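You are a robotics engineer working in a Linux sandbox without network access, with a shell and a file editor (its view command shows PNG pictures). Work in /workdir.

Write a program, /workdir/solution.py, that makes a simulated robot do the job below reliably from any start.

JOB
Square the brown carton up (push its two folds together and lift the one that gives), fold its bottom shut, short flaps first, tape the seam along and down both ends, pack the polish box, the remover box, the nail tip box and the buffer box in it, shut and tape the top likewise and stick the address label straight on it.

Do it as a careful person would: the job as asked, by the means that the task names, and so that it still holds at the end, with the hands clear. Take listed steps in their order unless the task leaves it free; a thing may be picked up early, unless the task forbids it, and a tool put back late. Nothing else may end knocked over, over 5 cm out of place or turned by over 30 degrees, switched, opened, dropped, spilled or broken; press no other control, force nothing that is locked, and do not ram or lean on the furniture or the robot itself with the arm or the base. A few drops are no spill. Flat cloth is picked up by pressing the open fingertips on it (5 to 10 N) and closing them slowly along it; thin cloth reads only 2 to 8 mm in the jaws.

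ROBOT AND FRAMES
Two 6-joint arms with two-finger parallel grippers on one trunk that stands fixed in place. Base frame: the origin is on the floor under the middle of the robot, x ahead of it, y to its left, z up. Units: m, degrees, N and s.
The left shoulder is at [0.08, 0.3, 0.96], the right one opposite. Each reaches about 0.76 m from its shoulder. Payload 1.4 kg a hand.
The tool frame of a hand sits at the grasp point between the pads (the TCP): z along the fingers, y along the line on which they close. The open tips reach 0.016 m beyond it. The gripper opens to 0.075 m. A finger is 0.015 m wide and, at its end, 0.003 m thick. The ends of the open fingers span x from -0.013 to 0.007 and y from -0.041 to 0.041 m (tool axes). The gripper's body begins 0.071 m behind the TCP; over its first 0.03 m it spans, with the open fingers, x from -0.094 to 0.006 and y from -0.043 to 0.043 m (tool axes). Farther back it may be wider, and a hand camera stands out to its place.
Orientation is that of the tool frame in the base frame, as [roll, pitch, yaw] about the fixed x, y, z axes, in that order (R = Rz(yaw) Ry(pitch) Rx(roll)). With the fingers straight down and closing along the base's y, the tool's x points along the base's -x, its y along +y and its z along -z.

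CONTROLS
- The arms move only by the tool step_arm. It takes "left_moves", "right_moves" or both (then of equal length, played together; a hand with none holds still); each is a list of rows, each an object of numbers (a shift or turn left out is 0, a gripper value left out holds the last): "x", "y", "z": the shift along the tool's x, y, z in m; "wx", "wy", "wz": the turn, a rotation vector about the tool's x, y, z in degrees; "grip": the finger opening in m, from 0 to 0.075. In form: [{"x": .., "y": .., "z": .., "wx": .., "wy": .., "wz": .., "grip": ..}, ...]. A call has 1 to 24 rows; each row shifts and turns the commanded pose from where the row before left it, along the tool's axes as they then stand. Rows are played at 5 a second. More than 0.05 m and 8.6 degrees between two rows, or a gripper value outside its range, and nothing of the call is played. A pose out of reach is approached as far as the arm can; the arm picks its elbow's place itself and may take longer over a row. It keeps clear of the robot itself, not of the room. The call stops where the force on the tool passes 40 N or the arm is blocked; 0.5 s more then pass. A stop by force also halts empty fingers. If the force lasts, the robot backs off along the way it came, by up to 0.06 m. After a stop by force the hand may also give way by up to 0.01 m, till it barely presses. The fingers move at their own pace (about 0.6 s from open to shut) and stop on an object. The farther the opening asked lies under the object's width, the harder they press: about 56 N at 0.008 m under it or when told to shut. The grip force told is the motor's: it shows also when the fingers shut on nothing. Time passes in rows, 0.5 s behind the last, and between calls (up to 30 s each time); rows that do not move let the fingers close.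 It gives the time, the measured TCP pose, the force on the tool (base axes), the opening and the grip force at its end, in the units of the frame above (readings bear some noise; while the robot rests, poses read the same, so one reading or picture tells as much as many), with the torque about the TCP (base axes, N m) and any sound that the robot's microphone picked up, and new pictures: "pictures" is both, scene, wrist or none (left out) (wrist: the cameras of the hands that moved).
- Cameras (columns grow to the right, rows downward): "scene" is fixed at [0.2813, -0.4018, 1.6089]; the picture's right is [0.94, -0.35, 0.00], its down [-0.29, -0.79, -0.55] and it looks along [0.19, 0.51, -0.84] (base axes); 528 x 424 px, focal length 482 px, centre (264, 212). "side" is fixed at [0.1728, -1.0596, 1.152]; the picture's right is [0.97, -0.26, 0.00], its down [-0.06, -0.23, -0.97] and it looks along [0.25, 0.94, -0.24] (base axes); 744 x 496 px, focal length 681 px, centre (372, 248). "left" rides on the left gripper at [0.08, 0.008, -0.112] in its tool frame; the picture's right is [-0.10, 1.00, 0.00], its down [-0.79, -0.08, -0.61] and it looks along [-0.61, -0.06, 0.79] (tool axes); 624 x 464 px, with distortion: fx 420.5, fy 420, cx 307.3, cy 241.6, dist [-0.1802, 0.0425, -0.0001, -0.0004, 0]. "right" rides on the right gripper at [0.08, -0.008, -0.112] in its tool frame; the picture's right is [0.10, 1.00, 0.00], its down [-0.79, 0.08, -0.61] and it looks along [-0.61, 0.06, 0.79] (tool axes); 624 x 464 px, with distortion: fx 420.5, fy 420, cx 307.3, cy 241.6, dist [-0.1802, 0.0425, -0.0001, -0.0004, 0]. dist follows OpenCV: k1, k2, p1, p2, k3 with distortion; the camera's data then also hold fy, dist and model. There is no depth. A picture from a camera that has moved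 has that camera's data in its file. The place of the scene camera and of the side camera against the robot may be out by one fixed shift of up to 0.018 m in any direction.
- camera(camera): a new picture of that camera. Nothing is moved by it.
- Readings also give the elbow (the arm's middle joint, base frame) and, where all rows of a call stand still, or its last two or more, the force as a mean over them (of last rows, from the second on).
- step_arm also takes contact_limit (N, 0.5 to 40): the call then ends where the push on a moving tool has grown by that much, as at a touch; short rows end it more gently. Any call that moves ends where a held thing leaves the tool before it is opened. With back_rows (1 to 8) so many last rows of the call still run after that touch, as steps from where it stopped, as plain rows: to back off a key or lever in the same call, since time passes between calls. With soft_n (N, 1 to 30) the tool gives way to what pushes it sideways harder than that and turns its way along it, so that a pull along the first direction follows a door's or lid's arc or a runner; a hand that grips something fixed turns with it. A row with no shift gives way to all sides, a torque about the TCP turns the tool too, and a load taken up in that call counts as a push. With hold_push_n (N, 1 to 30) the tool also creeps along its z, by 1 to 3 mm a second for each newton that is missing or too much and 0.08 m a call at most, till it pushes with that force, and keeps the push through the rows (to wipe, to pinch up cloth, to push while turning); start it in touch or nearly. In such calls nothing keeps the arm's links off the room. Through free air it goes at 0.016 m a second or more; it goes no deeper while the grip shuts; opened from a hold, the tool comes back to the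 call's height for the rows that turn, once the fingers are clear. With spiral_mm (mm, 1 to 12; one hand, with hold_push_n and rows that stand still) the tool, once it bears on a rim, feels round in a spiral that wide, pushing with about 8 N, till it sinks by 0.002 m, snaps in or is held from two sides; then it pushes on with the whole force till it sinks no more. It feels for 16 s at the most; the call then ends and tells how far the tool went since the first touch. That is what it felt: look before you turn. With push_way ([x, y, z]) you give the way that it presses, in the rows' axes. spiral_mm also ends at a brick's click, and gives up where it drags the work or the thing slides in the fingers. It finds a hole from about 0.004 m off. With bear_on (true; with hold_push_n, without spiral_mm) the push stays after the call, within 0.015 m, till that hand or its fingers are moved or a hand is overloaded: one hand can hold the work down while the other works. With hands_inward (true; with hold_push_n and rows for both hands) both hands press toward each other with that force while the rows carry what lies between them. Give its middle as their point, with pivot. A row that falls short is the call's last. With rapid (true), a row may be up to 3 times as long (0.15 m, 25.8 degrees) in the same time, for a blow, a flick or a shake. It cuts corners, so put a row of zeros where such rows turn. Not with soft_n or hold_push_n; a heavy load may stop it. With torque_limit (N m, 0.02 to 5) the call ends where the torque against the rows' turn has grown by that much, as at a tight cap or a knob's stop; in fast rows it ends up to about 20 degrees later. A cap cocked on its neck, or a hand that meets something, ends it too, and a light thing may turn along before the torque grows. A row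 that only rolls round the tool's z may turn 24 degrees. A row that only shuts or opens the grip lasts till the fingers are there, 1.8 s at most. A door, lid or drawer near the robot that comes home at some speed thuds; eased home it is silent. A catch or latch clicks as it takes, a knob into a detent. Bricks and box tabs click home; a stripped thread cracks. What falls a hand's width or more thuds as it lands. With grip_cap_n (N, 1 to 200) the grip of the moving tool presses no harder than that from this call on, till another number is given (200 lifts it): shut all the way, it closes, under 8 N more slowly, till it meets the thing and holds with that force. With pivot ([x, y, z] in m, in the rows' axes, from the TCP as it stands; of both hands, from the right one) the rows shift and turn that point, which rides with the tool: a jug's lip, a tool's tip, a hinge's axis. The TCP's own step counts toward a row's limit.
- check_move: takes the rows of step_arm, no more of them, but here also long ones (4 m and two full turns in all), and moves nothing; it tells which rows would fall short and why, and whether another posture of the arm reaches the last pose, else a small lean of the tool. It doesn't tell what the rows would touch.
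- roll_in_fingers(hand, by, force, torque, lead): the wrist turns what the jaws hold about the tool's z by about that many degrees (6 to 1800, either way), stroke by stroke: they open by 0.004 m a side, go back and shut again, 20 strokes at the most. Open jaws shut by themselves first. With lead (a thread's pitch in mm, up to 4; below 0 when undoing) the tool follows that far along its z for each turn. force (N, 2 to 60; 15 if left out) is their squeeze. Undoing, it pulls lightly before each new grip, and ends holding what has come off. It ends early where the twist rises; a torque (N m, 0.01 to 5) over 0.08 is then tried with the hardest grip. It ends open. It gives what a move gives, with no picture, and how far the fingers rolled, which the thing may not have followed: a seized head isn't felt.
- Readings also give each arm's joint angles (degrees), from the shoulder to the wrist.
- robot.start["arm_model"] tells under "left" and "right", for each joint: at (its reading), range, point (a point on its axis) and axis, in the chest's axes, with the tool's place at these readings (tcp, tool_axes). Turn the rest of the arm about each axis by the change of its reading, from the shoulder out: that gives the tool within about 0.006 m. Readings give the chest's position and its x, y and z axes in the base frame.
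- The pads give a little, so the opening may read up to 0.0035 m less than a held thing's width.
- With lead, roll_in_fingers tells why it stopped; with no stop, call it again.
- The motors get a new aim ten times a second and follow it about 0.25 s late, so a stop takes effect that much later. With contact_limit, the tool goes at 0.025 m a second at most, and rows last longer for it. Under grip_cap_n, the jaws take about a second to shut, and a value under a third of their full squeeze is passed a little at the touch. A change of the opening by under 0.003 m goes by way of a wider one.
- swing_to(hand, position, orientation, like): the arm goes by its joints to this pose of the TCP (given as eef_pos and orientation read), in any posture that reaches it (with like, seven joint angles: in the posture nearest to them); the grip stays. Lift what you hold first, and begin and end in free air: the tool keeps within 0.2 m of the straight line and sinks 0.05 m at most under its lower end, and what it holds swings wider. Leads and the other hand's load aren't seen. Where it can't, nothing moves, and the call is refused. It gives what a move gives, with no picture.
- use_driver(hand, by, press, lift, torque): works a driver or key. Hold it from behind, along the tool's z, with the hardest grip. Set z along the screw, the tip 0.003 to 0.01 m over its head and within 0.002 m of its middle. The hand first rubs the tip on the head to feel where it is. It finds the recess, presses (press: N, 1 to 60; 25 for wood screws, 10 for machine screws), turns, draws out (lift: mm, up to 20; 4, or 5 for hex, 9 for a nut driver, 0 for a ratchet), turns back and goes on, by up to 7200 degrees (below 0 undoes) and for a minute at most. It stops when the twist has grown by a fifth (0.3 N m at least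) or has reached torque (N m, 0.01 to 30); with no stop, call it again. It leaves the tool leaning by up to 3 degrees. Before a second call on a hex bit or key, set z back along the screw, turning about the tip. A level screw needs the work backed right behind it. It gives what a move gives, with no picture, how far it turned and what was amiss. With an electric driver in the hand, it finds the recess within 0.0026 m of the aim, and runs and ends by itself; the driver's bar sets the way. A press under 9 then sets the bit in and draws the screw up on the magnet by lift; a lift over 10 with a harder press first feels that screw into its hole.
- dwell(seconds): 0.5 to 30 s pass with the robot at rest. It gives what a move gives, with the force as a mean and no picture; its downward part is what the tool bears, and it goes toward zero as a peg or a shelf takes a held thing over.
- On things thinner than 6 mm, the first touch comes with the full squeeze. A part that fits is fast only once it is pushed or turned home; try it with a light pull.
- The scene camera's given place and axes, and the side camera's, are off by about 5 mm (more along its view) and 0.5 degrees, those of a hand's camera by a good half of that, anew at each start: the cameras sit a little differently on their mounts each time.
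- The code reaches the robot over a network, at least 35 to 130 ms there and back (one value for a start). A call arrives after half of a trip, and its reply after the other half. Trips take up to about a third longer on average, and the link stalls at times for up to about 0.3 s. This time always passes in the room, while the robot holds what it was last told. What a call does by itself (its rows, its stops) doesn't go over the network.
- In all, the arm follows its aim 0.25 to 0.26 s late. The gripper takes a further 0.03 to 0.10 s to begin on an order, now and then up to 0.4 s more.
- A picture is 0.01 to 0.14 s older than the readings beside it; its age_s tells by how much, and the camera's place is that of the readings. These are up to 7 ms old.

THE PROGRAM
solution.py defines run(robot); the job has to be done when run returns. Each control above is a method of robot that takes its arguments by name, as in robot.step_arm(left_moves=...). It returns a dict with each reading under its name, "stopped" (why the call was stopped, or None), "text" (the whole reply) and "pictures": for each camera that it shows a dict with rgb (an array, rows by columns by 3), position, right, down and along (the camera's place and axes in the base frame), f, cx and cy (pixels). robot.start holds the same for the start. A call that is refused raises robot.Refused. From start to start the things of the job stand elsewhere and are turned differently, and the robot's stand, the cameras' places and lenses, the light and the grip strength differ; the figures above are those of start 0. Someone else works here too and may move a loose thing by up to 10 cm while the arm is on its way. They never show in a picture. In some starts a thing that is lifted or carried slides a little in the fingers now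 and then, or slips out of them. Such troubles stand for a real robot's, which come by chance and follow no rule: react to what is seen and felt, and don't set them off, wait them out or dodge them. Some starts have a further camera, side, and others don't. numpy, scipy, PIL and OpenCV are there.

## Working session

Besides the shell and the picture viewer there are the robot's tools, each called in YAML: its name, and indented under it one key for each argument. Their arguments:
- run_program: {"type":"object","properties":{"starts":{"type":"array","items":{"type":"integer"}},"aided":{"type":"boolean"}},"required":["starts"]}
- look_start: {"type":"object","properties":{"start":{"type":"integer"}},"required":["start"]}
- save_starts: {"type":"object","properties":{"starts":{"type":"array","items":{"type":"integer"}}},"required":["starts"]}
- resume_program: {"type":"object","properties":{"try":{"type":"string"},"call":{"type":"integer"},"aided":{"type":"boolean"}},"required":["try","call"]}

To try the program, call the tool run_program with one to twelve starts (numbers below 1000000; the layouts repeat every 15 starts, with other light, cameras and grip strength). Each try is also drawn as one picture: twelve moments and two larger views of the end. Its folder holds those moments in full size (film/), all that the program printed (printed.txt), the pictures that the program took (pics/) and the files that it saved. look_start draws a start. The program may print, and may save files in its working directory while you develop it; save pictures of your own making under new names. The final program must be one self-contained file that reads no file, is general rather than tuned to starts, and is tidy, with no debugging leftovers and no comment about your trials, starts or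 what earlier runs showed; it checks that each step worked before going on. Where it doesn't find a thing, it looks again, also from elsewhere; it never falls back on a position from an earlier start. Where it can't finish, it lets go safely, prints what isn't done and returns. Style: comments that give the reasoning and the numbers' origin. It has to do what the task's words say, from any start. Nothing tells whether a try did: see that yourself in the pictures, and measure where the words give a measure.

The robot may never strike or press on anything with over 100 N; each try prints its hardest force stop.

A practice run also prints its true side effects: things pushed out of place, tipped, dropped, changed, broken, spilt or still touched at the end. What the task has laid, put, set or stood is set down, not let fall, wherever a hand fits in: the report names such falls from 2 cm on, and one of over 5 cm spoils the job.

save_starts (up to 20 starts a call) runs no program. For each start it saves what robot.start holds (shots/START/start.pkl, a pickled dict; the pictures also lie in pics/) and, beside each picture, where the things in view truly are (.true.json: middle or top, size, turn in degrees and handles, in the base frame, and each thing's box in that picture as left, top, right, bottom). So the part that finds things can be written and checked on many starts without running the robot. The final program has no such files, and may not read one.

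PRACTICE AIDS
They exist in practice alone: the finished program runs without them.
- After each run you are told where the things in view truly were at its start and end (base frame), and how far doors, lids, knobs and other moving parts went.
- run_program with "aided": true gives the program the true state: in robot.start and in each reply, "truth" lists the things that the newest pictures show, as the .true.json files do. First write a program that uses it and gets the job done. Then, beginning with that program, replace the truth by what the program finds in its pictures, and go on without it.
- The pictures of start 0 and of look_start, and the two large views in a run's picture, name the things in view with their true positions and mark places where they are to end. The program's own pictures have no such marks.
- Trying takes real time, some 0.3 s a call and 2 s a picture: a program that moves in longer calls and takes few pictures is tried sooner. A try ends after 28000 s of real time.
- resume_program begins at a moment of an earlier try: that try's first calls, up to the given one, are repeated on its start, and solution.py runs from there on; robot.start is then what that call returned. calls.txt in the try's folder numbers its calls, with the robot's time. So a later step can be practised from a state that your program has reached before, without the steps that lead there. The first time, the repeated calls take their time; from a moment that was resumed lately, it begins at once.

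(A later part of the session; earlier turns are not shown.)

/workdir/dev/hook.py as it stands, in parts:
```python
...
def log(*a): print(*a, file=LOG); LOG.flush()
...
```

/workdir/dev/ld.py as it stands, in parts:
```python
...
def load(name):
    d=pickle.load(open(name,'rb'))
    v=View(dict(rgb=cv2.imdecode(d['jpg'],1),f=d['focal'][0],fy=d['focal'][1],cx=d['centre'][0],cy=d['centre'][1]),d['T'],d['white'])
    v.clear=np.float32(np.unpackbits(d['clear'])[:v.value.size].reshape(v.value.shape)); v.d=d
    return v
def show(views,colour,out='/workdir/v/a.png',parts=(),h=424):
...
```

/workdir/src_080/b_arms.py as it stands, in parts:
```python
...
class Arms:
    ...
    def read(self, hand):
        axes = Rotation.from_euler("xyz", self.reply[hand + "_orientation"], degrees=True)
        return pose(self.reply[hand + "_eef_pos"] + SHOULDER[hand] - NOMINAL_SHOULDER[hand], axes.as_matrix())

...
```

```bash
cd /workdir; cat src/g_tape.py src/h_pack.py src/z_run.py
```

```text
    # ----- taping

    def close_in(self, name, plan, find, grip):
        """Travel to the stance that plan() gives first, until the thing is seen from there where expected."""
        for _ in range(5):
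            stance, *chosen = plan()
            self.travel(stance, grip)
            before = self.places[name]
            find(before[:3, 3], 0.16, self.eyes.views(*stance))
            if distance(before, self.places[name]) < 0.015:
                return chosen
        raise Trouble(f"the {name} does not keep still")

    def plan_swing(self, gun, hold):
        """The right hand's way as it lifts the handle round the nose, and turns itself, till it has that hold."""
        blocks, last = self.blocks("gun", "gun board"), HANG - atan(hold[2, 2], hold[0, 2])

        def swinging(tilt, dip):
            T = gun @ pose(NOSE + turn(Y, tilt) @ (hold[:3, 3] - NOSE), hand_axes(0, dip))
            return {"right": pushing("right", T, GUN_WEIGHT * (0.3 + 0.25 * cos(tilt)) * UP)}

        def way(first, count=4):
            return [swinging(*both) for both in np.linspace((0, first), (HANG, last), count)]

        return way(*search(lambda dip: self.strain(way(dip), blocks, Blocks(self.carton.parts()), 0.03), (65, 45, 95)), 16)

    def take_gun(self):
        """The gun lies on its side and the wrist can't turn it upright: it has to swivel between the fingers.

        So the handle is lifted round the nose in a light grip, while the hand comes level.
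        """
        arms, hold, force = self.arms, gun_hold(-HANG), 7.0

        def plan():
            return {"right": shifted(self.plan_swing(self.places["gun"], hold)[0]["right"], (-0.03, 0, 0.09))},

        def handle(x):
            return [apply(arms.at("right") @ inv(shifted(gun_hold(x[0]), (x[1], 0, x[2]))), HANDLE)]

        for _ in range(6):
            last = self.places["gun"]
            self.close_in("gun", plan, self.find_gun, {"right": 0.07})
            if "gun's place" not in self.places or distance(last, self.places["gun"]) > 0.02:
                self.places["gun's place"] = self.places["gun"]  # it goes back to where it was put, by whomever
            way = self.plan_swing(self.places["gun"], hold)
            arms.move({"right": shifted(way[0]["right"], 0.05 * UP)}, {"right": shifted(way[0]["right"], -0.002 * UP)}, rest=1)
            arms.shut("right", force=force)
            del self.things["gun"]
            self.check_gun()
            arms.move(*way, speed=0.07, rest=3)
            arms.shut("right")
            self.check_gun()
            fit = Fit(self.eyes.views("right"), "red", handle, (-HANG, 0, 0), (15, 0.006, 0.004))
            if fit.match > 0.5 and fit.values[0] < 14 - HANG:
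                self.bear_gun(hold)
                return arms.move({"right": shifted(arms.at("right"), 0.04 * UP)})
            self.let_gun_down(way)
            force = max(0.75 * force, 3)
        raise Trouble("the gun does not swivel between the fingers")

    def let_gun_down(self, way):
        """Let the handle down along the way by which it was lifted."""
        self.arms.shut("right", force=13)
        self.arms.move(*way[::-1], {"right": shifted(way[0]["right"], -0.005 * UP)}, speed=0.07, rest=2)
        self.arms.shut("right")
        self.seek_gun()

    def check_gun(self):
        if not self.has_gun():
            raise Trouble("the gun is not between the fingers")

    def has_gun(self):
        return 0.015 < self.arms.opening("right") < 0.028  # its handle is 0.022 thick

    def seek_gun(self):
        """Take the empty hand up from wherever the gun was let go, and see where that lies."""
        arms = self.arms
        arms.load.pop("right", None)
        arms.move({"right": arms.at("right")}, grip={"right": 0.05}, rest=3)
        arms.move({"right": shifted(arms.at("right"), (-0.03, 0, 0.09))}, speed=0.1, rest=2, grip={"right": 0.07})
        self.find_gun(arms.at("right")[:3, 3], 0.35, self.eyes.views("right"))

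    def bear_gun(self, hold):
        self.hold = hold
        self.arms.load["right"] = apply(inv(hold), GUN_POINTS), GUN_WEIGHT, apply(inv(hold), GUN_MIDDLE)

    def put_gun_back(self):
        """Stand it on its nose where it lay and let the handle down; if it then lies amiss, set it right."""
        arms, home = self.arms, self.places["gun's place"]
        if "right" in arms.load:
            load = arms.load.pop("right")
            way = self.plan_swing(home, self.hold)
            arms.load["right"] = load
            self.travel({"right": shifted(way[-1]["right"], 0.04 * UP)})
            self.check_gun()
            arms.move({"right": shifted(way[-1]["right"], -0.005 * UP)}, speed=0.04, rest=2)
            del arms.load["right"]
            arms.move(way[-1], rest=1)
            self.let_gun_down(way)
        for _ in range(2):
            off = inv(home @ pose(GUN_MIDDLE)) @ self.places["gun"] @ pose(GUN_MIDDLE)
            if distance(off, pose()) < 0.03 and abs(yaw_of(off)) < 15:
                return
            start, goal = (self.plan_swing(gun, gun_hold(-HANG))[0]["right"] for gun in (self.places["gun"], home))
            self.travel({"right": shifted(start, 0.06 * UP)}, {"right": 0.07})
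            arms.move({"right": shifted(start, -0.002 * UP)}, rest=1)
            arms.shut("right")
            self.check_gun()
            arms.move(*[{"right": shifted(T, lift * UP)} for T, lift in ((start, 0.02), (goal, 0.02), (goal, -0.005))], rest=2)
            self.seek_gun()

    def despite_slips(self, step, *arguments):
        """Do a step with the gun, and do it anew whenever the gun gets out of the fingers."""
        for _ in range(4):
            try:
                return step(*arguments)
            except Trouble:
                if self.has_gun() or "gun's place" not in self.places:
                    raise
            self.seek_gun()
        raise Trouble("the gun does not stay between the fingers")

    def rolling(self, *where, **how):
        return rolling(self.carton, self.hold, *where, **how)

    def steadying(self, x, y, heading, dip, force=0.0, off=0.0):
        """The left hand's shut fingers on top of the carton."""
        T = self.carton.rim @ tip_pose((x, y, CARD + off), hand_axes(heading, dip), APEX)
        return {"left": pushing("left", T, -force * UP, APEX)}

    def plan_tilts(self):
        """The gun's tilt at both ends of each stretch of tape."""
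        blocks, carton = self.blocks(), Blocks(self.carton.parts())

        def tilt_at(along, wish):
            return min(np.linspace(*wish[1:], 9), key=lambda tilt: ((tilt - wish[0]) / 60) ** 2
                       + self.strain([self.rolling(along, tilt, off=off) for off in (0, 0.02)], blocks, carton))

        return np.array([[tilt_at(*end) for end in zip(*stretch)] for stretch in zip(STRETCHES, TILTS)])

    def measure_hold(self, tilt=45):
        """Show the roller to the left camera, which looks along the seam, to see how the gun lies in the fingers."""
        for cameras in (("left", *self.eyes.fixed), ("left",)):
            self.travel(self.rolling(-0.07, tilt, off=0.012 + 0.01 * len(cameras)))
            self.check_gun()
            hand, hold = self.arms.at("right"), self.hold

            def held(x):
                """The hand sags under the gun, which has also swivelled by an unknown angle."""
                return shifted(hold, x[0] * vec(cos(tilt), -sin(tilt), 0)) @ pose(axes=turn(Y, x[1]))

            views = self.eyes.views(*cameras)
            for view in views:
                view.hide(self.carton.parts(), 0.004)
            fit = Fit(views, "tape", lambda x: [apply(hand @ inv(held(x)), part) for part in (ROLL, LEAD)], (0, 0), (0.004, 6))
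            if fit.match > 0.3:
                self.bear_gun(held(fit.values))

    def roll(self, stretch, tilts, attempt):
        """Roll along a stretch until the tape is heard to come off.

        Each further pass lies a little elsewhere; where gaps were seen, there are several in any case.
        """
        arms, (start, end), before = self.arms, STRETCHES[stretch], self.arms.rips
        force, wanted = (8, 2) if abs(start) < END else (5.5, 1)  # it sticks from about 4 N
        farther = math.copysign(0.006 * attempt, end - start)

        def at(share, force=0.0, off=0.0, trim=(0.0, 0.0)):
            return self.rolling(start + share * (end - start), np.interp(share, (0, 1), tilts), force, off, *trim)

        def roller(T):
            return apply(inv(self.carton.rim) @ T @ inv(self.hold), ROLLER)

        ahead = (roller(at(1)["right"]) - roller(at(0)["right"])) / (end - start)
        for done, aside in enumerate((0, -0.008, 0.008, -0.017, 0.017)):
            aim = trim = vec(aside, farther)
            shares = np.linspace(0, 1, round(abs(end - start) / 0.02) + 1)
            for share, push, off in [(0, 0, 0.012), (0, force / 2, 0)] + [(share, force + attempt, 0) for share in shares]:
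                arms.move(at(share, push, off, trim), speed=0.04, rest=1)
                error = roller(at(share, 0, off, aim)["right"]) - roller(arms.at("right"))
                SPY.gun(self, at(share, 0, off, aim))  # DEV
                self.check_gun()
                if arms.lapsed:  # the hand has sagged since
                    continue
                if np.linalg.norm(error) > 0.028:  # it slipped over an edge
                    break
                trim = aim + np.clip(trim - aim + 0.6 * vec(error[0], error @ ahead), -0.012, 0.012)
            arms.move(at(share, off=0.004, trim=trim), at(share, off=0.015), rest=1)
            if arms.rips - before >= wanted - attempt and done >= 2 * attempt:
                return
        if stretch == 2:
            raise Trouble("no tape comes onto the seam")

    def bare_stretches(self):
        """The stretches that are seen to lack tape somewhere. Tape is richer in colour than card, or it shines."""
        yaw = yaw_of(self.carton.spot)
        views = self.look_at(self.carton.rim[:3, 3], {hand: yaw - 75 * s for hand, s in SIDE.items()}, away=0.38)
        self.see_carton(views)
        carton, bare = self.carton, set()
        for view, s, stretches in zip(views, SIDE.values(), ((1, 0), (2, 3))):
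            self.fit_carton([view], shift=0.004)  # takes up this view's own error
            for along in (*np.linspace(0, END - 0.007, 16), *(END + np.linspace(0.013, 0.037, 5))):
                y, z = s * min(along, END), CARD - max(0.0, along - END)
                points = apply(self.carton.rim, [[(x, y, z) for x in np.linspace(*band, 16)]
                                                 for band in ((-0.016, 0.016), (-0.06, -0.036), (0.036, 0.06))])
                if view.sample(view.clear, points).min() > 0.9:
                    rich, bright = (np.median(view.sample(image, points), axis=1) for image in (view.saturation, view.value))
                    contrast = abs(rich[0] - rich[1:].mean()) + max(0.0, bright[0] / bright[1:].max() - 1)
                    if contrast < (0.15 if along < END else 0.08):
                        log("   bare %.3f %s %s" % (s * along, rich, bright))  # DEV
                        bare.add(stretches[int(along > END)])
            self.carton = carton
        return bare

    def plan_steadying(self, at_seam, at_wall):
        """How the left hand can bear on the carton beside the tape, and on it, with the gun in these stances."""
        return self.choose(lambda *how: [self.steadying(x, *how) | gun for x, guns in ((OFF_TAPE, at_seam), (ON_TAPE, at_wall))
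                                         for gun in guns], (0.025, 0.0, 0.06), (-20, -60, 10), (25, 12, 45))

    def steady(self, x, how):
        self.arms.move(self.steadying(x, *how, off=0.012), self.steadying(x, *how), self.steadying(x, *how, 17), rest=1)

    def lay_tape(self, bare, attempt):
        """Two strips that overlap in the middle: the first has to hold the flaps before the left hand can leave them."""
        arms = self.arms
        views = self.look_at(self.carton.frame[:3, 3], {"right": yaw_of(self.carton.spot) + 75}, away=0.38)
        self.fit_carton(views + self.eyes.views("scene"), shift=0.015)
        self.take_gun()
        self.measure_hold()
        tilts = self.plan_tilts()

        def over(*ends, off=0.022):
            return [self.rolling(STRETCHES[stretch][end], tilts[stretch, end], off=off) for stretch, end in ends]

        if 2 in bare:
            self.roll(2, tilts[2], attempt)
        if 3 in bare:
            arms.move(*over((2, 1), (3, 1)))
            self.roll(3, tilts[3], attempt)
        arms.move(*over((2, 1), off=0.03))
        if not bare & {0, 1}:
            return
        how = self.plan_steadying(over((1, 0), (1, 1), off=0.0), over((0, 0), (0, 1), off=0.0))
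        arms.move({"left": shifted(arms.at("left"), 0.03 * UP)})
        self.travel(self.steadying(OFF_TAPE, *how, off=0.025), {"left": 0.0})
        self.fit_carton(self.eyes.views("scene"), shift=0.006)  # the push on its wall may have shifted it
        self.steady(OFF_TAPE, how)
        arms.move(*over((1, 0)), speed=0.1)
        if 1 in bare:
            self.roll(1, tilts[1], attempt)
        if 0 in bare:  # only friction holds the carton against this push, so the hand bears down in line with it
            arms.move(*over((1, 1), (0, 1)), self.steadying(OFF_TAPE, *how), self.steadying(OFF_TAPE, *how, off=0.012))
            self.steady(ON_TAPE, how)
            self.roll(0, tilts[0], attempt)
            arms.move(self.steadying(ON_TAPE, *how), *[self.steadying(x, *how, off=0.012) for x in (ON_TAPE, OFF_TAPE)])
        arms.move(*over((1, 1), (1, 0)), *over((2, 1), off=0.04), speed=0.1)

    def tape_seam(self):
        arms, bare, rips = self.arms, set(range(len(STRETCHES))), self.arms.rips
        for attempt in range(5):
            if attempt:  # from high up, as untaped flaps spring back
                self.travel(self.steadying(0, 0.055, -90, 45, off=0.06), {"left": 0.052})
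                self.steady(0, (0.055, -90, 45))
            try:
                self.despite_slips(self.lay_tape, bare, min(attempt, 2) * (arms.rips > rips))
                arms.move({"left": arms.at("left")}, {"left": shifted(arms.at("left"), 0.03 * UP)})
            except Trouble:
                self.back_off()
            self.despite_slips(self.put_gun_back)
            if arms.rips > rips:
                bare = self.bare_stretches()
            if not bare:
                return
        raise Trouble("the tape has gaps")

    # ----- packing

    def pick(self, hand, name, behind, dips, leans):
        """Take a box across its width, so far behind its middle; gives the hand's pose in the box's frame."""
        arms, width = self.arms, BOXES[name][1][1]

        def gripping(heading, dip, lean):
            box, hold = self.places[name], box_hold(name, behind, dip)
            end = level(0, 0, 180 * (cos(heading - yaw_of(box)) < 0), 0)  # its two ends look alike
            return box @ end @ tip_pose(apply(hold, TIP), turn(X, lean) @ hold[:3, :3])

        def plan():
            blocks = Blocks(sum((parts for thing, parts in self.things.items() if thing not in (name, "green board")),
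                                self.carton.parts()))

            def way(*how):
                T = gripping(*how)
                return [{hand: shifted(T @ pose(-0.03 * UP), 0.04 * UP)}, {hand: T}]

            def cost(*how):
                return self.strain(way(*how), blocks, None, 0.075)

            how = min((search(cost, (end, end, end), dips, leans) for end in yaw_of(self.places[name]) + vec(0, 180)),
                      key=lambda how: cost(*how) + abs(how[2]) / 20)
            if cost(*how) > 6:
                raise Trouble(f"the hand can't get at the {name}")
            return way(*how)[0], *how

        how = self.close_in(name, plan, lambda *where: self.find_box(name, *where, hand), {hand: 0.075})
        T = gripping(*how)
        arms.move({hand: shifted(T, 0.03 * UP)}, {hand: T}, rest=1)
        if not 0.016 < arms.shut(hand, force=22) < width + 0.008:
            arms.move(grip={hand: 0.075}, rest=3)
            raise Trouble(f"the {name} is not between the fingers")
        hold = box_hold(name, behind, how[1])
        arms.load[hand] = apply(inv(hold), box_shape(name)), 0.6, inv(hold)[:3, 3]
        self.taken_from[hand] = T
        del self.things[name]
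        arms.move({hand: shifted(T, 0.05 * UP)}, speed=0.1)
        return hold

    def set_down(self, hand, name, hold, way):
        """Bring the held box along a way of its poses, and let go of it at the last."""
        arms, stances = self.arms, [{hand: box @ hold} for box in way]
        self.travel(stances[0])
        arms.move(*stances[1:], speed=0.05, rest=2)
        self.expect(stances[-1], 0.02, f"the {name} does not go down to its place")
        del arms.load[hand]
        if arms.opening(hand) < 0.01:
            raise Trouble(f"the {name} slipped out of the fingers")
        arms.move(grip={hand: arms.opening(hand) + 0.015}, rest=3)
        arms.move(*stances[-2::-1], speed=0.08)
        self.places[name] = way[-1]
        self.things[name] = [apply(way[-1], box_shape(name))]

    def hand_over(self, name):
        """The left hand sets a box down beside the carton, where the right one can take it from above."""
        hold = self.pick("left", name, 0.0, (70, 35, 95), (0, -20, 20))
        blocks = Blocks(sum(self.things.values(), self.carton.parts()))
        height = BOXES[name][1][2]

        def cost(*place):
            box = level(*place, TABLE + height / 2)
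            corners = apply(box, box_shape(name))
            return (lack(corners[:, 0].min() - self.edge, 0.03) + lack(blocks.gap(balls_of(corners)), 0.025)
                    + sum(self.strain([{hand: shifted(box @ T, lift * UP)} for lift in (0, 0.07)], blocks, None, 0.075)
                          for hand, T in (("left", hold), ("right", box_hold(name, 0.022, 95)))))

        x, y, _ = apply(self.carton.spot, (0, END + 0.09, 0))
        box = level(*search(cost, (x, x - 0.12, x + 0.1), (y, y - 0.05, y + 0.08), (-10, -60, 40)), TABLE + height / 2)
        self.set_down("left", name, hold, [shifted(box, 0.05 * UP), box])

    def room_for_boxes(self, carton):
        """The gap between the carton and the nearest box that is still to be packed."""
        return Blocks(carton.parts()).gap(balls_of(np.vstack([self.things[name][0] for name in BOXES if name in self.things])))

    def move_to_pack(self):
        """Set the carton before the right arm, which has to reach into it from straight above."""
        blocks, (x, y, _) = self.blocks(), self.work_spot()

        def cost(*place):
            carton = self.carton.at(level(*place))
            stances = [{"right": box @ box_hold(name, 0.022, 95)} for name in list(BOXES)[:2] for box in way_in(carton, name)[::3]]
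            return (self.crowding(carton) + 2 * lack(self.room_for_boxes(carton), 0.06)
                    + self.strain(stances + [by_short_flaps(carton, 50)], blocks))

        x = max(self.edge + 0.115, 0.35)
        self.carry_by_short_flaps(level(*search(cost, (x, x - 0.03, x + 0.06), (min(y - 0.14, -0.2), y - 0.25, y), (0, -15, 15))))
        self.arms.move(grip=both(0.03), rest=2)
        self.arms.move({hand: shifted(self.arms.at(hand), 0.05 * UP) for hand in SIDE})

    def is_inside(self, name):
        """Look into the carton for a box, leaving out what the walls and flaps hide."""
        box = way_in(self.carton, name)[-1]
        views = self.look_at(box[:3, 3], {"right": yaw_of(self.carton.spot)}, 108, 0.36, 28) + self.eyes.views("scene")
        self.fit_carton(views, flaps=4, shift=0.01)
        for view in views:
            for side in range(4):
                if apply(inv(self.carton.wall(side)[0]), view.T[:3, 3])[0] > 0:
                    view.hide(self.carton.parts()[3 * side:3 * side + 2], 0.004)
        # In the brown shade only a part of it keeps its colour.
        windows = [(view.draw([apply(box, box_shape(name))]) * view.clear, view.colour(BOXES[name][0])[0]) for view in views]
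        return sum((window * has).sum() for window, has in windows) > 0.08 * sum(window.sum() for window, _ in windows)

    def put_in(self, name):
        if np.linalg.norm((self.places[name][:3, 3] - SHOULDER["right"])[:2]) > 0.44:
            self.park("right")
            self.hand_over(name)
        self.park("left")
        hold = self.pick("right", name, 0.022, (95, 95, 95), (0, 0, 0))
        self.approach(lambda: ({"right": way_in(self.carton, name)[0] @ hold},))
        self.set_down("right", name, hold, way_in(self.carton, name))

    def pack(self):
        self.move_to_pack()
        for name in BOXES:
            for _ in range(5):
                self.see_carton(flaps=6)
                try:
                    self.put_in(name)
                    break
                except Trouble:
                    self.back_off()
                self.lower_loads()
                if self.is_inside(name):
                    break
                self.find_box(name, self.places[name][:3, 3], 0.4, self.eyes.views(*self.eyes.fixed))
                if self.room_for_boxes(self.carton) < 0.04:
                    self.move_to_pack()
            else:
                raise Trouble(f"the {name} is not in the carton")
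            self.things.pop(name, None)
        self.see_carton(flaps=6)

    # ----- ending

    def clear_hands(self):
        """Put down whatever is still held, and take both hands away from the work."""
        if "gun's place" in self.places and "gun" not in self.things:
            self.despite_slips(self.put_gun_back)
        self.lower_loads()
        self.park(*SIDE)

    def lower_loads(self):
        """Set a held box or label down where it was taken from."""
        for hand in list(self.arms.load):
            T = self.taken_from[hand]
            self.travel({hand: shifted(T, 0.05 * UP)})
            self.arms.move({hand: T}, rest=2)
            del self.arms.load[hand]
            self.arms.move(grip={hand: min(self.arms.opening(hand) + 0.015, 0.075)}, rest=3)
            self.arms.move({hand: T @ pose(-0.05 * UP)})


def run(robot):
    job = Job(robot)
    steps = [("find the things", job.survey),
             ("square the carton up", job.square_up),
             ("turn it bottom up", job.stand_bottom_up),
             ("fold the bottom shut", job.shut_flaps),
             ("tape the bottom", job.tape_seam),
             ("turn it upright", job.stand_upright),
             ("pack the four boxes", job.pack),
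             ("fold the top shut", job.shut_flaps),
             ("tape the top", job.tape_seam),
             ("stick the label on", job.stick_label)]
    try:
        try:
            while steps:
                steps[0][1]()
                del steps[0]
        except (Trouble, robot.Refused) as trouble:
            print(f"Stopped, as {trouble}. Not done: {', '.join(what for what, _ in steps)}.")
            job.back_off()
        job.clear_hands()
    except (Trouble, robot.Refused) as trouble:
        print(f"The hands could not be cleared, as {trouble}.")
```

```bash
cd /workdir; cat src/b_arms.py; cat dev/ed.py dev/ld.py dev/x17.py dev/all.sh dev/tri.sh dev/lg.sh
```

```text
def pushing(hand, T, force, point=TIP, torque=0.0):
    """The aim beyond T with which the soft arm, held up at T, exerts a force there."""
    q = posture(hand, T)
    return chain(hand, q + give(hand, q, force, point, torque))[0] if np.any(force) else T


class Trouble(Exception):
    """A step did not work."""


class Slip(Trouble):
    """A hand lost what it held."""


class Arms:
    """Moves the hands. A stance is a dict of true tool poses by hand; a hand left out holds still."""

    def __init__(self, robot):
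        SHOULDER.update(NOMINAL_SHOULDER)
        self.robot, self.reply = robot, robot.start
        self.offset = {hand: np.zeros(6) for hand in SIDE}  # true less read joint angles
        self.aim = {hand: self.read(hand) for hand in SIDE}  # rows count from the last aim
        self.lapsed = {}  # aims that a harmless stop has undone; the next move takes them up again
        self.rips = 0  # how often tape was heard coming off its roll
        self.load = {}  # by hand: points round what it holds, their weight and where that acts

    def correct(self, hand, offset):
        shift = misplacement(hand, offset)
        self.offset[hand], self.aim[hand] = offset, shifted(self.aim[hand], shift)
        SHOULDER[hand] = NOMINAL_SHOULDER[hand] + shift

    def read(self, hand):
        axes = Rotation.from_euler("xyz", self.reply[hand + "_orientation"], degrees=True)
        return pose(self.reply[hand + "_eef_pos"] + SHOULDER[hand] - NOMINAL_SHOULDER[hand], axes.as_matrix())

    def joints(self, hand):
        return joints_for(hand, self.read(hand)) + self.offset[hand]

    def at(self, hand):
        return chain(hand, self.joints(hand))[0]

    def tip(self, hand, frame):
        return apply(inv(frame) @ self.at(hand), TIP)

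    def opening(self, hand):
        return self.reply[hand + "_gripper_width"]

    def order(self, hand, T):
        """The aim, as the robot reads poses, that brings the tool truly to T or as near as it can.

        An aim beyond reach would be cut short unseen, and later rows would count from elsewhere.
        """
        q = posture(hand, T)
        if hand in self.load:
            _, weight, middle = self.load[hand]
            q = q + give(hand, q, weight * UP, middle)
        return chain(hand, posture(hand, chain(hand, q - self.offset[hand])[0]))[0]

    def resting_aim(self, hand):
        """The aim with which a hand would rest where it now is. Up to 6 N, what it feels may be mere friction."""
        _, weight, middle = self.load.get(hand, (None, 0.0, TIP))
        force, torque = -np.array([self.reply[hand + "_ft_force"], self.reply[hand + "_wrist_torque"]])
        if np.linalg.norm(force - weight * UP) > 6:
            return pushing(hand, self.read(hand), force, (0, 0, 0), torque)
        return pushing(hand, self.read(hand), weight * UP, middle)

    def move(self, *stances, speed=0.06, rest=0, grip=None):
        """Go straight from stance to stance, set the openings in grip and rest for some rows."""
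        last = {hand: (self.aim | self.lapsed)[hand] for stance in (*stances, grip or {}) for hand in stance}
        aims = []
        for stance in stances:
            goal = {**last, **{hand: self.order(hand, T) for hand, T in stance.items()}}
            aims += self.between(last, goal, speed)
            last = goal
        aims += [last] * rest
        while aims:
            aims = [self.lapsed | aim for aim in aims]
            aims = self.between(self.aim, aims[0], 0.25) + aims[1:]
            aims = aims[self.play(aims[:24], grip or {}):]

    def settle(self, stance):
        """A hand that rests far off its aim for no reason has lost count of that aim: count anew."""
        for hand, T in stance.items():
            aim = self.resting_aim(hand)
            if distance(aim, self.aim[hand]) > (0.02 if hand in self.load else 0.006):
                self.aim[hand] = aim
                self.move({hand: T}, rest=1)

    @staticmethod
    def between(start, goal, speed):
        """One aim a row, at five rows a second and within a row's limits."""
        shift, angle = min(speed / 5, 0.049), min(2 + 30 * speed, 8.5)
        count = max(math.ceil(max(distance(start[hand], T) / shift,
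                                  np.linalg.norm(twist(start[hand], T)) / angle, 1) - 1e-6)
                    for hand, T in goal.items())
        return [{hand: blend(start[hand], T, i / count) for hand, T in goal.items()}
                for i in range(1, count + 1)]

    def play(self, aims, grip):
        """Play one call's worth of aims; gives how many of them are done with."""
        moves = {}
        for hand in aims[0]:
            rows = []
            for aim in aims:
                step = [*(inv(self.aim[hand]) @ aim[hand])[:3, 3], *twist(self.aim[hand], aim[hand])]
                rows.append({key: round(float(value), 6)
                             for key, value in zip(("x", "y", "z", "wx", "wy", "wz"), step)})
                self.aim[hand] = aim[hand]
            if hand in grip:
                rows[0]["grip"] = float(grip[hand])
            moves[hand + "_moves"] = rows
        return self.step(SIDE.keys() - grip.keys(), **moves) or len(aims)

    def step(self, holding, **call):
        """Call step_arm, in which the hands in holding keep their grip. Gives the row of a harmless stop."""
        aims, held = dict(self.aim), {hand: self.opening(hand) for hand in holding}
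        self.reply = self.robot.step_arm(**call)
        why, text = self.reply["stopped"] or "", self.reply["text"]
        self.rips += len(re.findall(r"\brip\b", text))
        emptied = [hand for hand in held if "held thing left" in why and self.opening(hand) < held[hand] - 0.006]
        for hand in SIDE:
            if hand in emptied:
                self.load.pop(hand, None)
            if why or hand + " hand out of reach" in text:  # its aim was reset, or stayed behind
                self.aim[hand] = self.resting_aim(hand)
            if self.reply[hand + "_joint angles"][3] < LOWEST[2] - 18:
                self.unlock_elbow(hand)
        # A flap that slides off an open finger counts as a lost thing, and an arm with much play
        # as blocked, though it keeps up with its aim.
        keeps_up = all(distance(aims[hand], self.read(hand)) < 0.07 for hand in SIDE if hand + " hand" in why)
        harmless = "held thing left" in why or "blocked;" in why and keeps_up
        self.lapsed = {hand: aims[hand] for hand in SIDE if harmless and hand not in emptied}
        if emptied or why and not harmless:
            raise (Slip if emptied else Trouble)(why)
        row = re.search(r"row (\d+)", why)
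        return row and int(row.group(1))

    def unlock_elbow(self, hand):
        """An elbow that has come straight does not come back by rows."""
        q = posture(hand, self.read(hand))
        T = chain(hand, q)[0]
        self.reply = self.robot.swing_to(
            hand=hand, like=np.insert(q, 2, 0).tolist(),
            position=(T[:3, 3] - SHOULDER[hand] + NOMINAL_SHOULDER[hand]).tolist(),
            orientation=Rotation.from_matrix(T[:3, :3]).as_euler("xyz", degrees=True).tolist())
        self.aim[hand] = T

    def shut(self, *hands, force=200):
        """Shut the fingers with at most that force; gives the opening that the first hand comes to."""
        lapsed = self.lapsed
        self.step((), grip_cap_n=force, **{hand + "_moves": [{"grip": 0.0}] * 4 for hand in hands})
        self.lapsed |= lapsed
        return self.opening(hands[0])
"""ed(file, old, new): exact single replacement; cut(file, a, b, new): replace from a up to (not including) b"""
def ed(f,old,new):
    p='/workdir/src/'+f if '/' not in f else f
    import glob; p=glob.glob(p+'*')[0]; s=open(p).read(); assert s.count(old)==1,(f,old[:60],s.count(old)); open(p,'w').write(s.replace(old,new))
def cut(f,a,b,new):
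    p='/workdir/src/'+f if '/' not in f else f
    import glob; p=glob.glob(p+'*')[0]; s=open(p).read(); assert s.count(a)==1,(f,a[:60],s.count(a)); i=s.index(a); j=s.index(b,i+1) if b else len(s); open(p,'w').write(s[:i]+new+s[j:])
"""offline: load src and saved views"""
import glob,pickle,sys
exec("".join(open(f).read() for f in sorted(glob.glob('/workdir/src/*.py'))))
np.set_printoptions(precision=3, suppress=True, linewidth=200)
def load(name):
    d=pickle.load(open(name,'rb'))
    v=View(dict(rgb=cv2.imdecode(d['jpg'],1),f=d['focal'][0],fy=d['focal'][1],cx=d['centre'][0],cy=d['centre'][1]),d['T'],d['white'])
    v.clear=np.float32(np.unpackbits(d['clear'])[:v.value.size].reshape(v.value.shape)); v.d=d
    return v
def show(views,colour,out='/workdir/v/a.png',parts=(),h=424):
    ims=[]
    for v in views:
        im=v.rgb[...,::-1].copy(); im[v.clear<.5,0]=120
        if colour: cv2.drawContours(im,cv2.findContours(np.uint8(v.colour(colour)[0]>.5),1,1)[0],-1,(0,255,0),1)
        for part in parts: cv2.polylines(im,[cv2.convexHull(np.int32(v.pixels(part)*16))],True,(0,0,255),1,cv2.LINE_AA,4)
        ims.append(cv2.resize(im,(im.shape[1]*h//im.shape[0],h),interpolation=cv2.INTER_AREA))
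    cv2.imwrite(out,np.hstack(ims))
exec(open('/workdir/dev/ld.py').read())
res=[]
for d in sorted(glob.glob('/workdir/runs/076_start*')):
    prev=None
    for l in open(d+'/log.txt'):
        m=re.search(r'fit(\d+) fit_carton:\d+<lay_tape:(\d+) card m([\d.]+) (\S+) (\S+) (\S+) .*true C\[ *(\S+) +(\S+) +\S+ *\] y(\S+)',l)
        if not m: continue
        n,ln,ma,x,y,w,tx,ty,tw=map(float,m.groups())
        if prev and ln>prev and n<110:
            f=pickle.load(open(d+'/fit%03d.pkl'%n,'rb')); vs=[load(d+'/'+v) for v in f['views']]
            K=vs[0].d['K']; tw=atan(-K[0,1],K[1,1]); row=[]
            def err(val):
                c=Carton(*val); e=apply(inv(level(*K[:2,3],tw)),apply(c.rim,(0,.07,0)))-(0,.07,0); return [1000*e[0],1000*e[1]]
            sp=np.array(f['spread'],float); sp0=sp.copy(); sp0[2]=0
            row+=err(f['guess'])+err(f['values'])
            for views,s in ((vs,sp0),(vs[1:],sp),(vs[1:],sp0)):
                row+=err(Fit(views,'card',lambda v:Carton(*v).parts(),f['guess'],s).values)
            res.append(row); print(d[-2:],np.int32(np.round(row)))
        prev=ln
print(np.sqrt(np.mean(np.square(res),0)),np.abs(res).max(0))
dev/build.py 'survey;square_up;stand_bottom_up;shut_flaps;tape_seam;stand_upright;pack;job.shut_flaps( );job.tape_seam( );stick_label;clear_hands' "$@"
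#!/bin/bash
# tri.sh RUN [max lines]: troubles of all starts of a run
for d in /workdir/runs/$1_start*; do echo "--- ${d##*start} $(grep '^==' $d/log.txt | tail -1)"; grep -e TROUBLE -e '!!' -e '   bare' -e thud -e STOP $d/log.txt | grep -v -e 'search plan:' -e 'search steady' -e 'search plan_opening' | sed -E 's/<[a-z_]+:[0-9]+//; s/\| C.*(STOP|heard)/\1/; s/; the commanded.*//; s/stopped in row//; s/ +/ /g' | cut -c1-130 | head -${2:-8}; done
#!/bin/bash
# lg.sh RUN_startN [from-regex] [max lines] [width] [lines after first TROUBLE]
f=/workdir/runs/$1/log.txt
awk -v p="${2:-.}" '$0 ~ p {s=1} s' $f | grep -v -e 'sighting' -e '^  File' -e '^    ' -e '^[~^ ]*$' -e 'search.*cost 0\.[0-4]' | awk '!/^#[0-9]* t[0-9]* travel/ || /STOP|reach/' | awk -v k=${5:-3} '/^TROUBLE/ && !t {t=NR} !t || NR<=t+k' | sed -E 's/ [bflr][BT]-?[012]\b//g; s/<[a-z_]+:[0-9]+//; s/ w0\b//g; s/ r-?0\b//; s/ t[0-9]+ / /; s/ e\[(-?[0-3] ?){3}\]//g; s/ F\[(-?[0-3] ?){3}\]//g; s/ [0-9.]+s( true|$)/\1/; s/ bB90 fB90 lB90 rB90/ B90/; s/ bT90 fT90 lT90 rT90/ T90/; s/ +/ /g; s/\b0\././g' | head -${3:-60} | cut -c1-${4:-180}
```

```bash
cd /workdir; grep -n -e 'refine' runs/080_start41/log.txt | head -30 | cut -c1-200; ls runs/080_start41 | head -20; grep -n "def expect" -A12 src/e_square.py; grep -n "def approach" -A22 src/e_square.py
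```

```text
calls.txt
film
film.png
fit001.jpg
fit001.pkl
fit002.jpg
fit002.pkl
fit003.jpg
fit003.pkl
fit004.jpg
fit004.pkl
fit005.jpg
fit005.pkl
fit006.jpg
fit006.pkl
fit007.jpg
fit007.pkl
fit008.jpg
fit008.pkl
fit009.jpg
158:    def approach(self, plan, grip=None):
159-        """Travel to the stance that plan() gives first; plan anew if the carton was moved meanwhile."""
160-        for _ in range(4):
161-            stance, *chosen = plan()
162-            self.travel(stance, grip)
163-            before = self.carton
164-            match = self.fit_carton(self.eyes.views("scene", *(hand for hand in stance if hand not in self.arms.load)))
165-            close, self.carton = self.carton, before  # it was seen better from farther off
166-            if match > 0.7 and distance(before.spot, close.spot) < 0.007:
167-                return chosen
168-            self.see_carton()
169-            for hand in SIDE.keys() - stance.keys():
170-                self.park(hand)
171-            if distance(before.spot, self.carton.spot) < 0.004:
172-                self.travel(stance)
173-                return chosen
174-        raise Trouble("the carton does not keep still")
175-
176-    # ----- squaring up
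177-
178-    def square_up(self):
179-        """Push the folds together while the right one, which gives, is lifted; then set the creases."""
180-        arms = self.arms
```

```bash
cd /workdir; grep -n "def offering" -B32 -A22 src/e_square.py; cat dev/x18.py
```

```text
76-    return {hand: tip_pose(apply(T, TIP - back * UP), turn(UP, 160 * back * SIDE[hand]) @ T[:3, :3])}
77-
78-
79-def rolling(carton, hold, along, tilt, force=0.0, off=0.0, aside=0.0, ahead=0.0):
80-    """The right hand with the gun's roller on the tape's line, its handle tilted to the right.
81-
82-    along counts from the middle of the seam to the left, and on down the end walls.
83-    """
84-    rim, s = carton.rim, math.copysign(1, along)
85-    outward = turn(X, -s * 90 * ramp(abs(along), END - 0.001, END + 0.001)) @ UP
86-    place = vec(aside, s * min(abs(along), END), CARD - max(0.0, abs(along) - END)) + ahead * np.cross(outward, X)
87-    axes = np.column_stack([(0, sin(tilt), -cos(tilt)), (0, cos(tilt), sin(tilt)), X])
88-    T = rim @ tip_pose(place + (ROLLER_RADIUS + off) * outward, axes, ROLLER) @ hold
89-    return {"right": pushing("right", T, -force * rim[:3, :3] @ outward, apply(inv(hold), ROLLER))}
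90-
91-
92-def gun_hold(angle):
93-    """The hand's pose in the gun's frame, with the fingers at an angle to its handle."""
94-    return pose(GRASP, hand_axes(0, angle))
95-
96-
97-def label_hold(heading, dip, roll):
98-    """The hand's pose in the label's frame, with one finger above its free end and one below."""
99-    return tip_pose((-0.029 - 0.007 * abs(sin(heading)), -0.012 * sin(heading), 0), hand_axes(heading, dip, roll))
100-
101-
102-def drawing_off(label, hand, heading, roll, dip):
103-    """A hand before the label on its feeder, at it, and with it drawn off."""
104-    return [{hand: label @ pose(shift) @ label_hold(heading, dip, roll)}
105-            for shift in (-0.03 * turn(UP, heading) @ X - 0.01 * X, (0, 0, 0), (-0.04, 0, 0.03))]
106-
107-
108:def offering(carton, hand, heading, roll, yaw, off=0.0):
109-    """The label's place on the carton, at a yaw to it, and the hand with the label's far edge down on it.
110-
111-    The place is so near an edge that the thick part of the lower finger stays beside the carton.
112-    """
113-    x, y, _ = (BROAD - 0.014, END - 0.019, 0) - np.abs(turn(UP, yaw) @ LABEL[0])
114-    place = carton.rim @ level(math.copysign(x, -0.85 - cos(yaw + heading)), -y * sin(yaw + heading), yaw, CARD)
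115-    tilt = turn(turn(UP, heading) @ Y, 7 + 4 * abs(sin(heading)))
116-    held = pose((0, 0, off - (LABEL @ tilt.T)[:, 2].min()), tilt)
117-    return place, {hand: place @ held @ label_hold(heading, 0, roll)}
118-
119-
120-def dabbing(hand, place, x, y, heading, dip, force=0.0, off=0.0):
121-    """A hand's fingers on a point of the label that lies at a place; the heading counts toward the other arm."""
122-    T = tip_pose(apply(place, (x, y, off)), hand_axes(-SIDE[hand] * heading, dip), APEX)
123-    return {hand: pushing(hand, T, -force * UP, APEX)}
124-
125-
126-def pin_point(heading):
127-    """Where to pin down a label that the other hand holds with that heading: beyond its middle."""
128-    return 0.028 * cos(heading) + 0.004, 0.016 * sin(heading)
129-
130-
import re,glob,sys,numpy as np,collections
R=collections.defaultdict(list)
for d in sorted(sum((glob.glob('/workdir/runs/%s_start*'%a) for a in sys.argv[1:]),[])):
    for l in open(d+'/log.txt'):
        m=re.search(r'fit(\d+) (\w+):\d+<(\w+):\d+ (\w+) m(\S+) (\S+) (\S+) (\S+) .*true \(\[(\S+), (\S+), (\S+)\], (\S+)\)',l)
        if m and m.group(2) in('seek','find_label'):
            ma,x,y,w,tx,ty,tz,tw=map(float,m.groups()[4:]); c=m.group(4)
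            R[c].append((ma,1000*np.hypot(x-tx,y-ty),abs((w-tw+45)%90-45),d[14:]+':'+m.group(1)))
for c,r in R.items():
    a=np.array([x[:3] for x in r]); print(c,len(r),'match pct',np.percentile(a[:,0],(5,10,25,50)).round(2),'err pct',np.percentile(a[:,1],(50,75,90)).round(0))
    print('   ',' '.join('%s(m%.2f %.0fmm %.0f)'%(x[3].replace('_start','/'),*x[:3]) for x in r if x[1]>12 or x[2]>6 or x[0]<.8))
```

```bash
cd /workdir; grep -E 'fit[0-9]+ .*(green|white)' runs/080_start41/log.txt | head -8 | cut -c1-200; cat > dev/x19.py <<'E'
exec(open('/workdir/dev/ld.py').read())
d='/workdir/runs/'+sys.argv[1]
ns=[int(m) for m in re.findall(r'fit(\d+) \S+ green',open(d+'/log.txt').read())]
names=[]
for n in ns:
    for v in pickle.load(open(d+'/fit%03d.pkl'%n,'rb'))['views']:
        if v not in names: names.append(v)
print(names)
show([load(d+'/'+v) for v in names],'green')
E
python3 dev/x19.py 080_start41
```

```text
   fit29 seek:1079<find_board:1100 green m0.77 0.532 0.309 -72.5 0.1s true (None, None)
   fit30 seek:1079<find_board:1103 green m0.46 0.586 0.209 -69.1 0.1s true (None, None)
   fit31 seek:1079<find_board:1103 green m0.41 0.610 0.265 52.7 0.1s true (None, None)
   fit36 find_label:1124<find_board:1110 white m0.00 0.667 0.308 52.7 0.1s true ([0.435, 0.257, 0.821], 89.0)
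['view034_scene.pkl', 'view038_left.pkl', 'view040_left.pkl']
```

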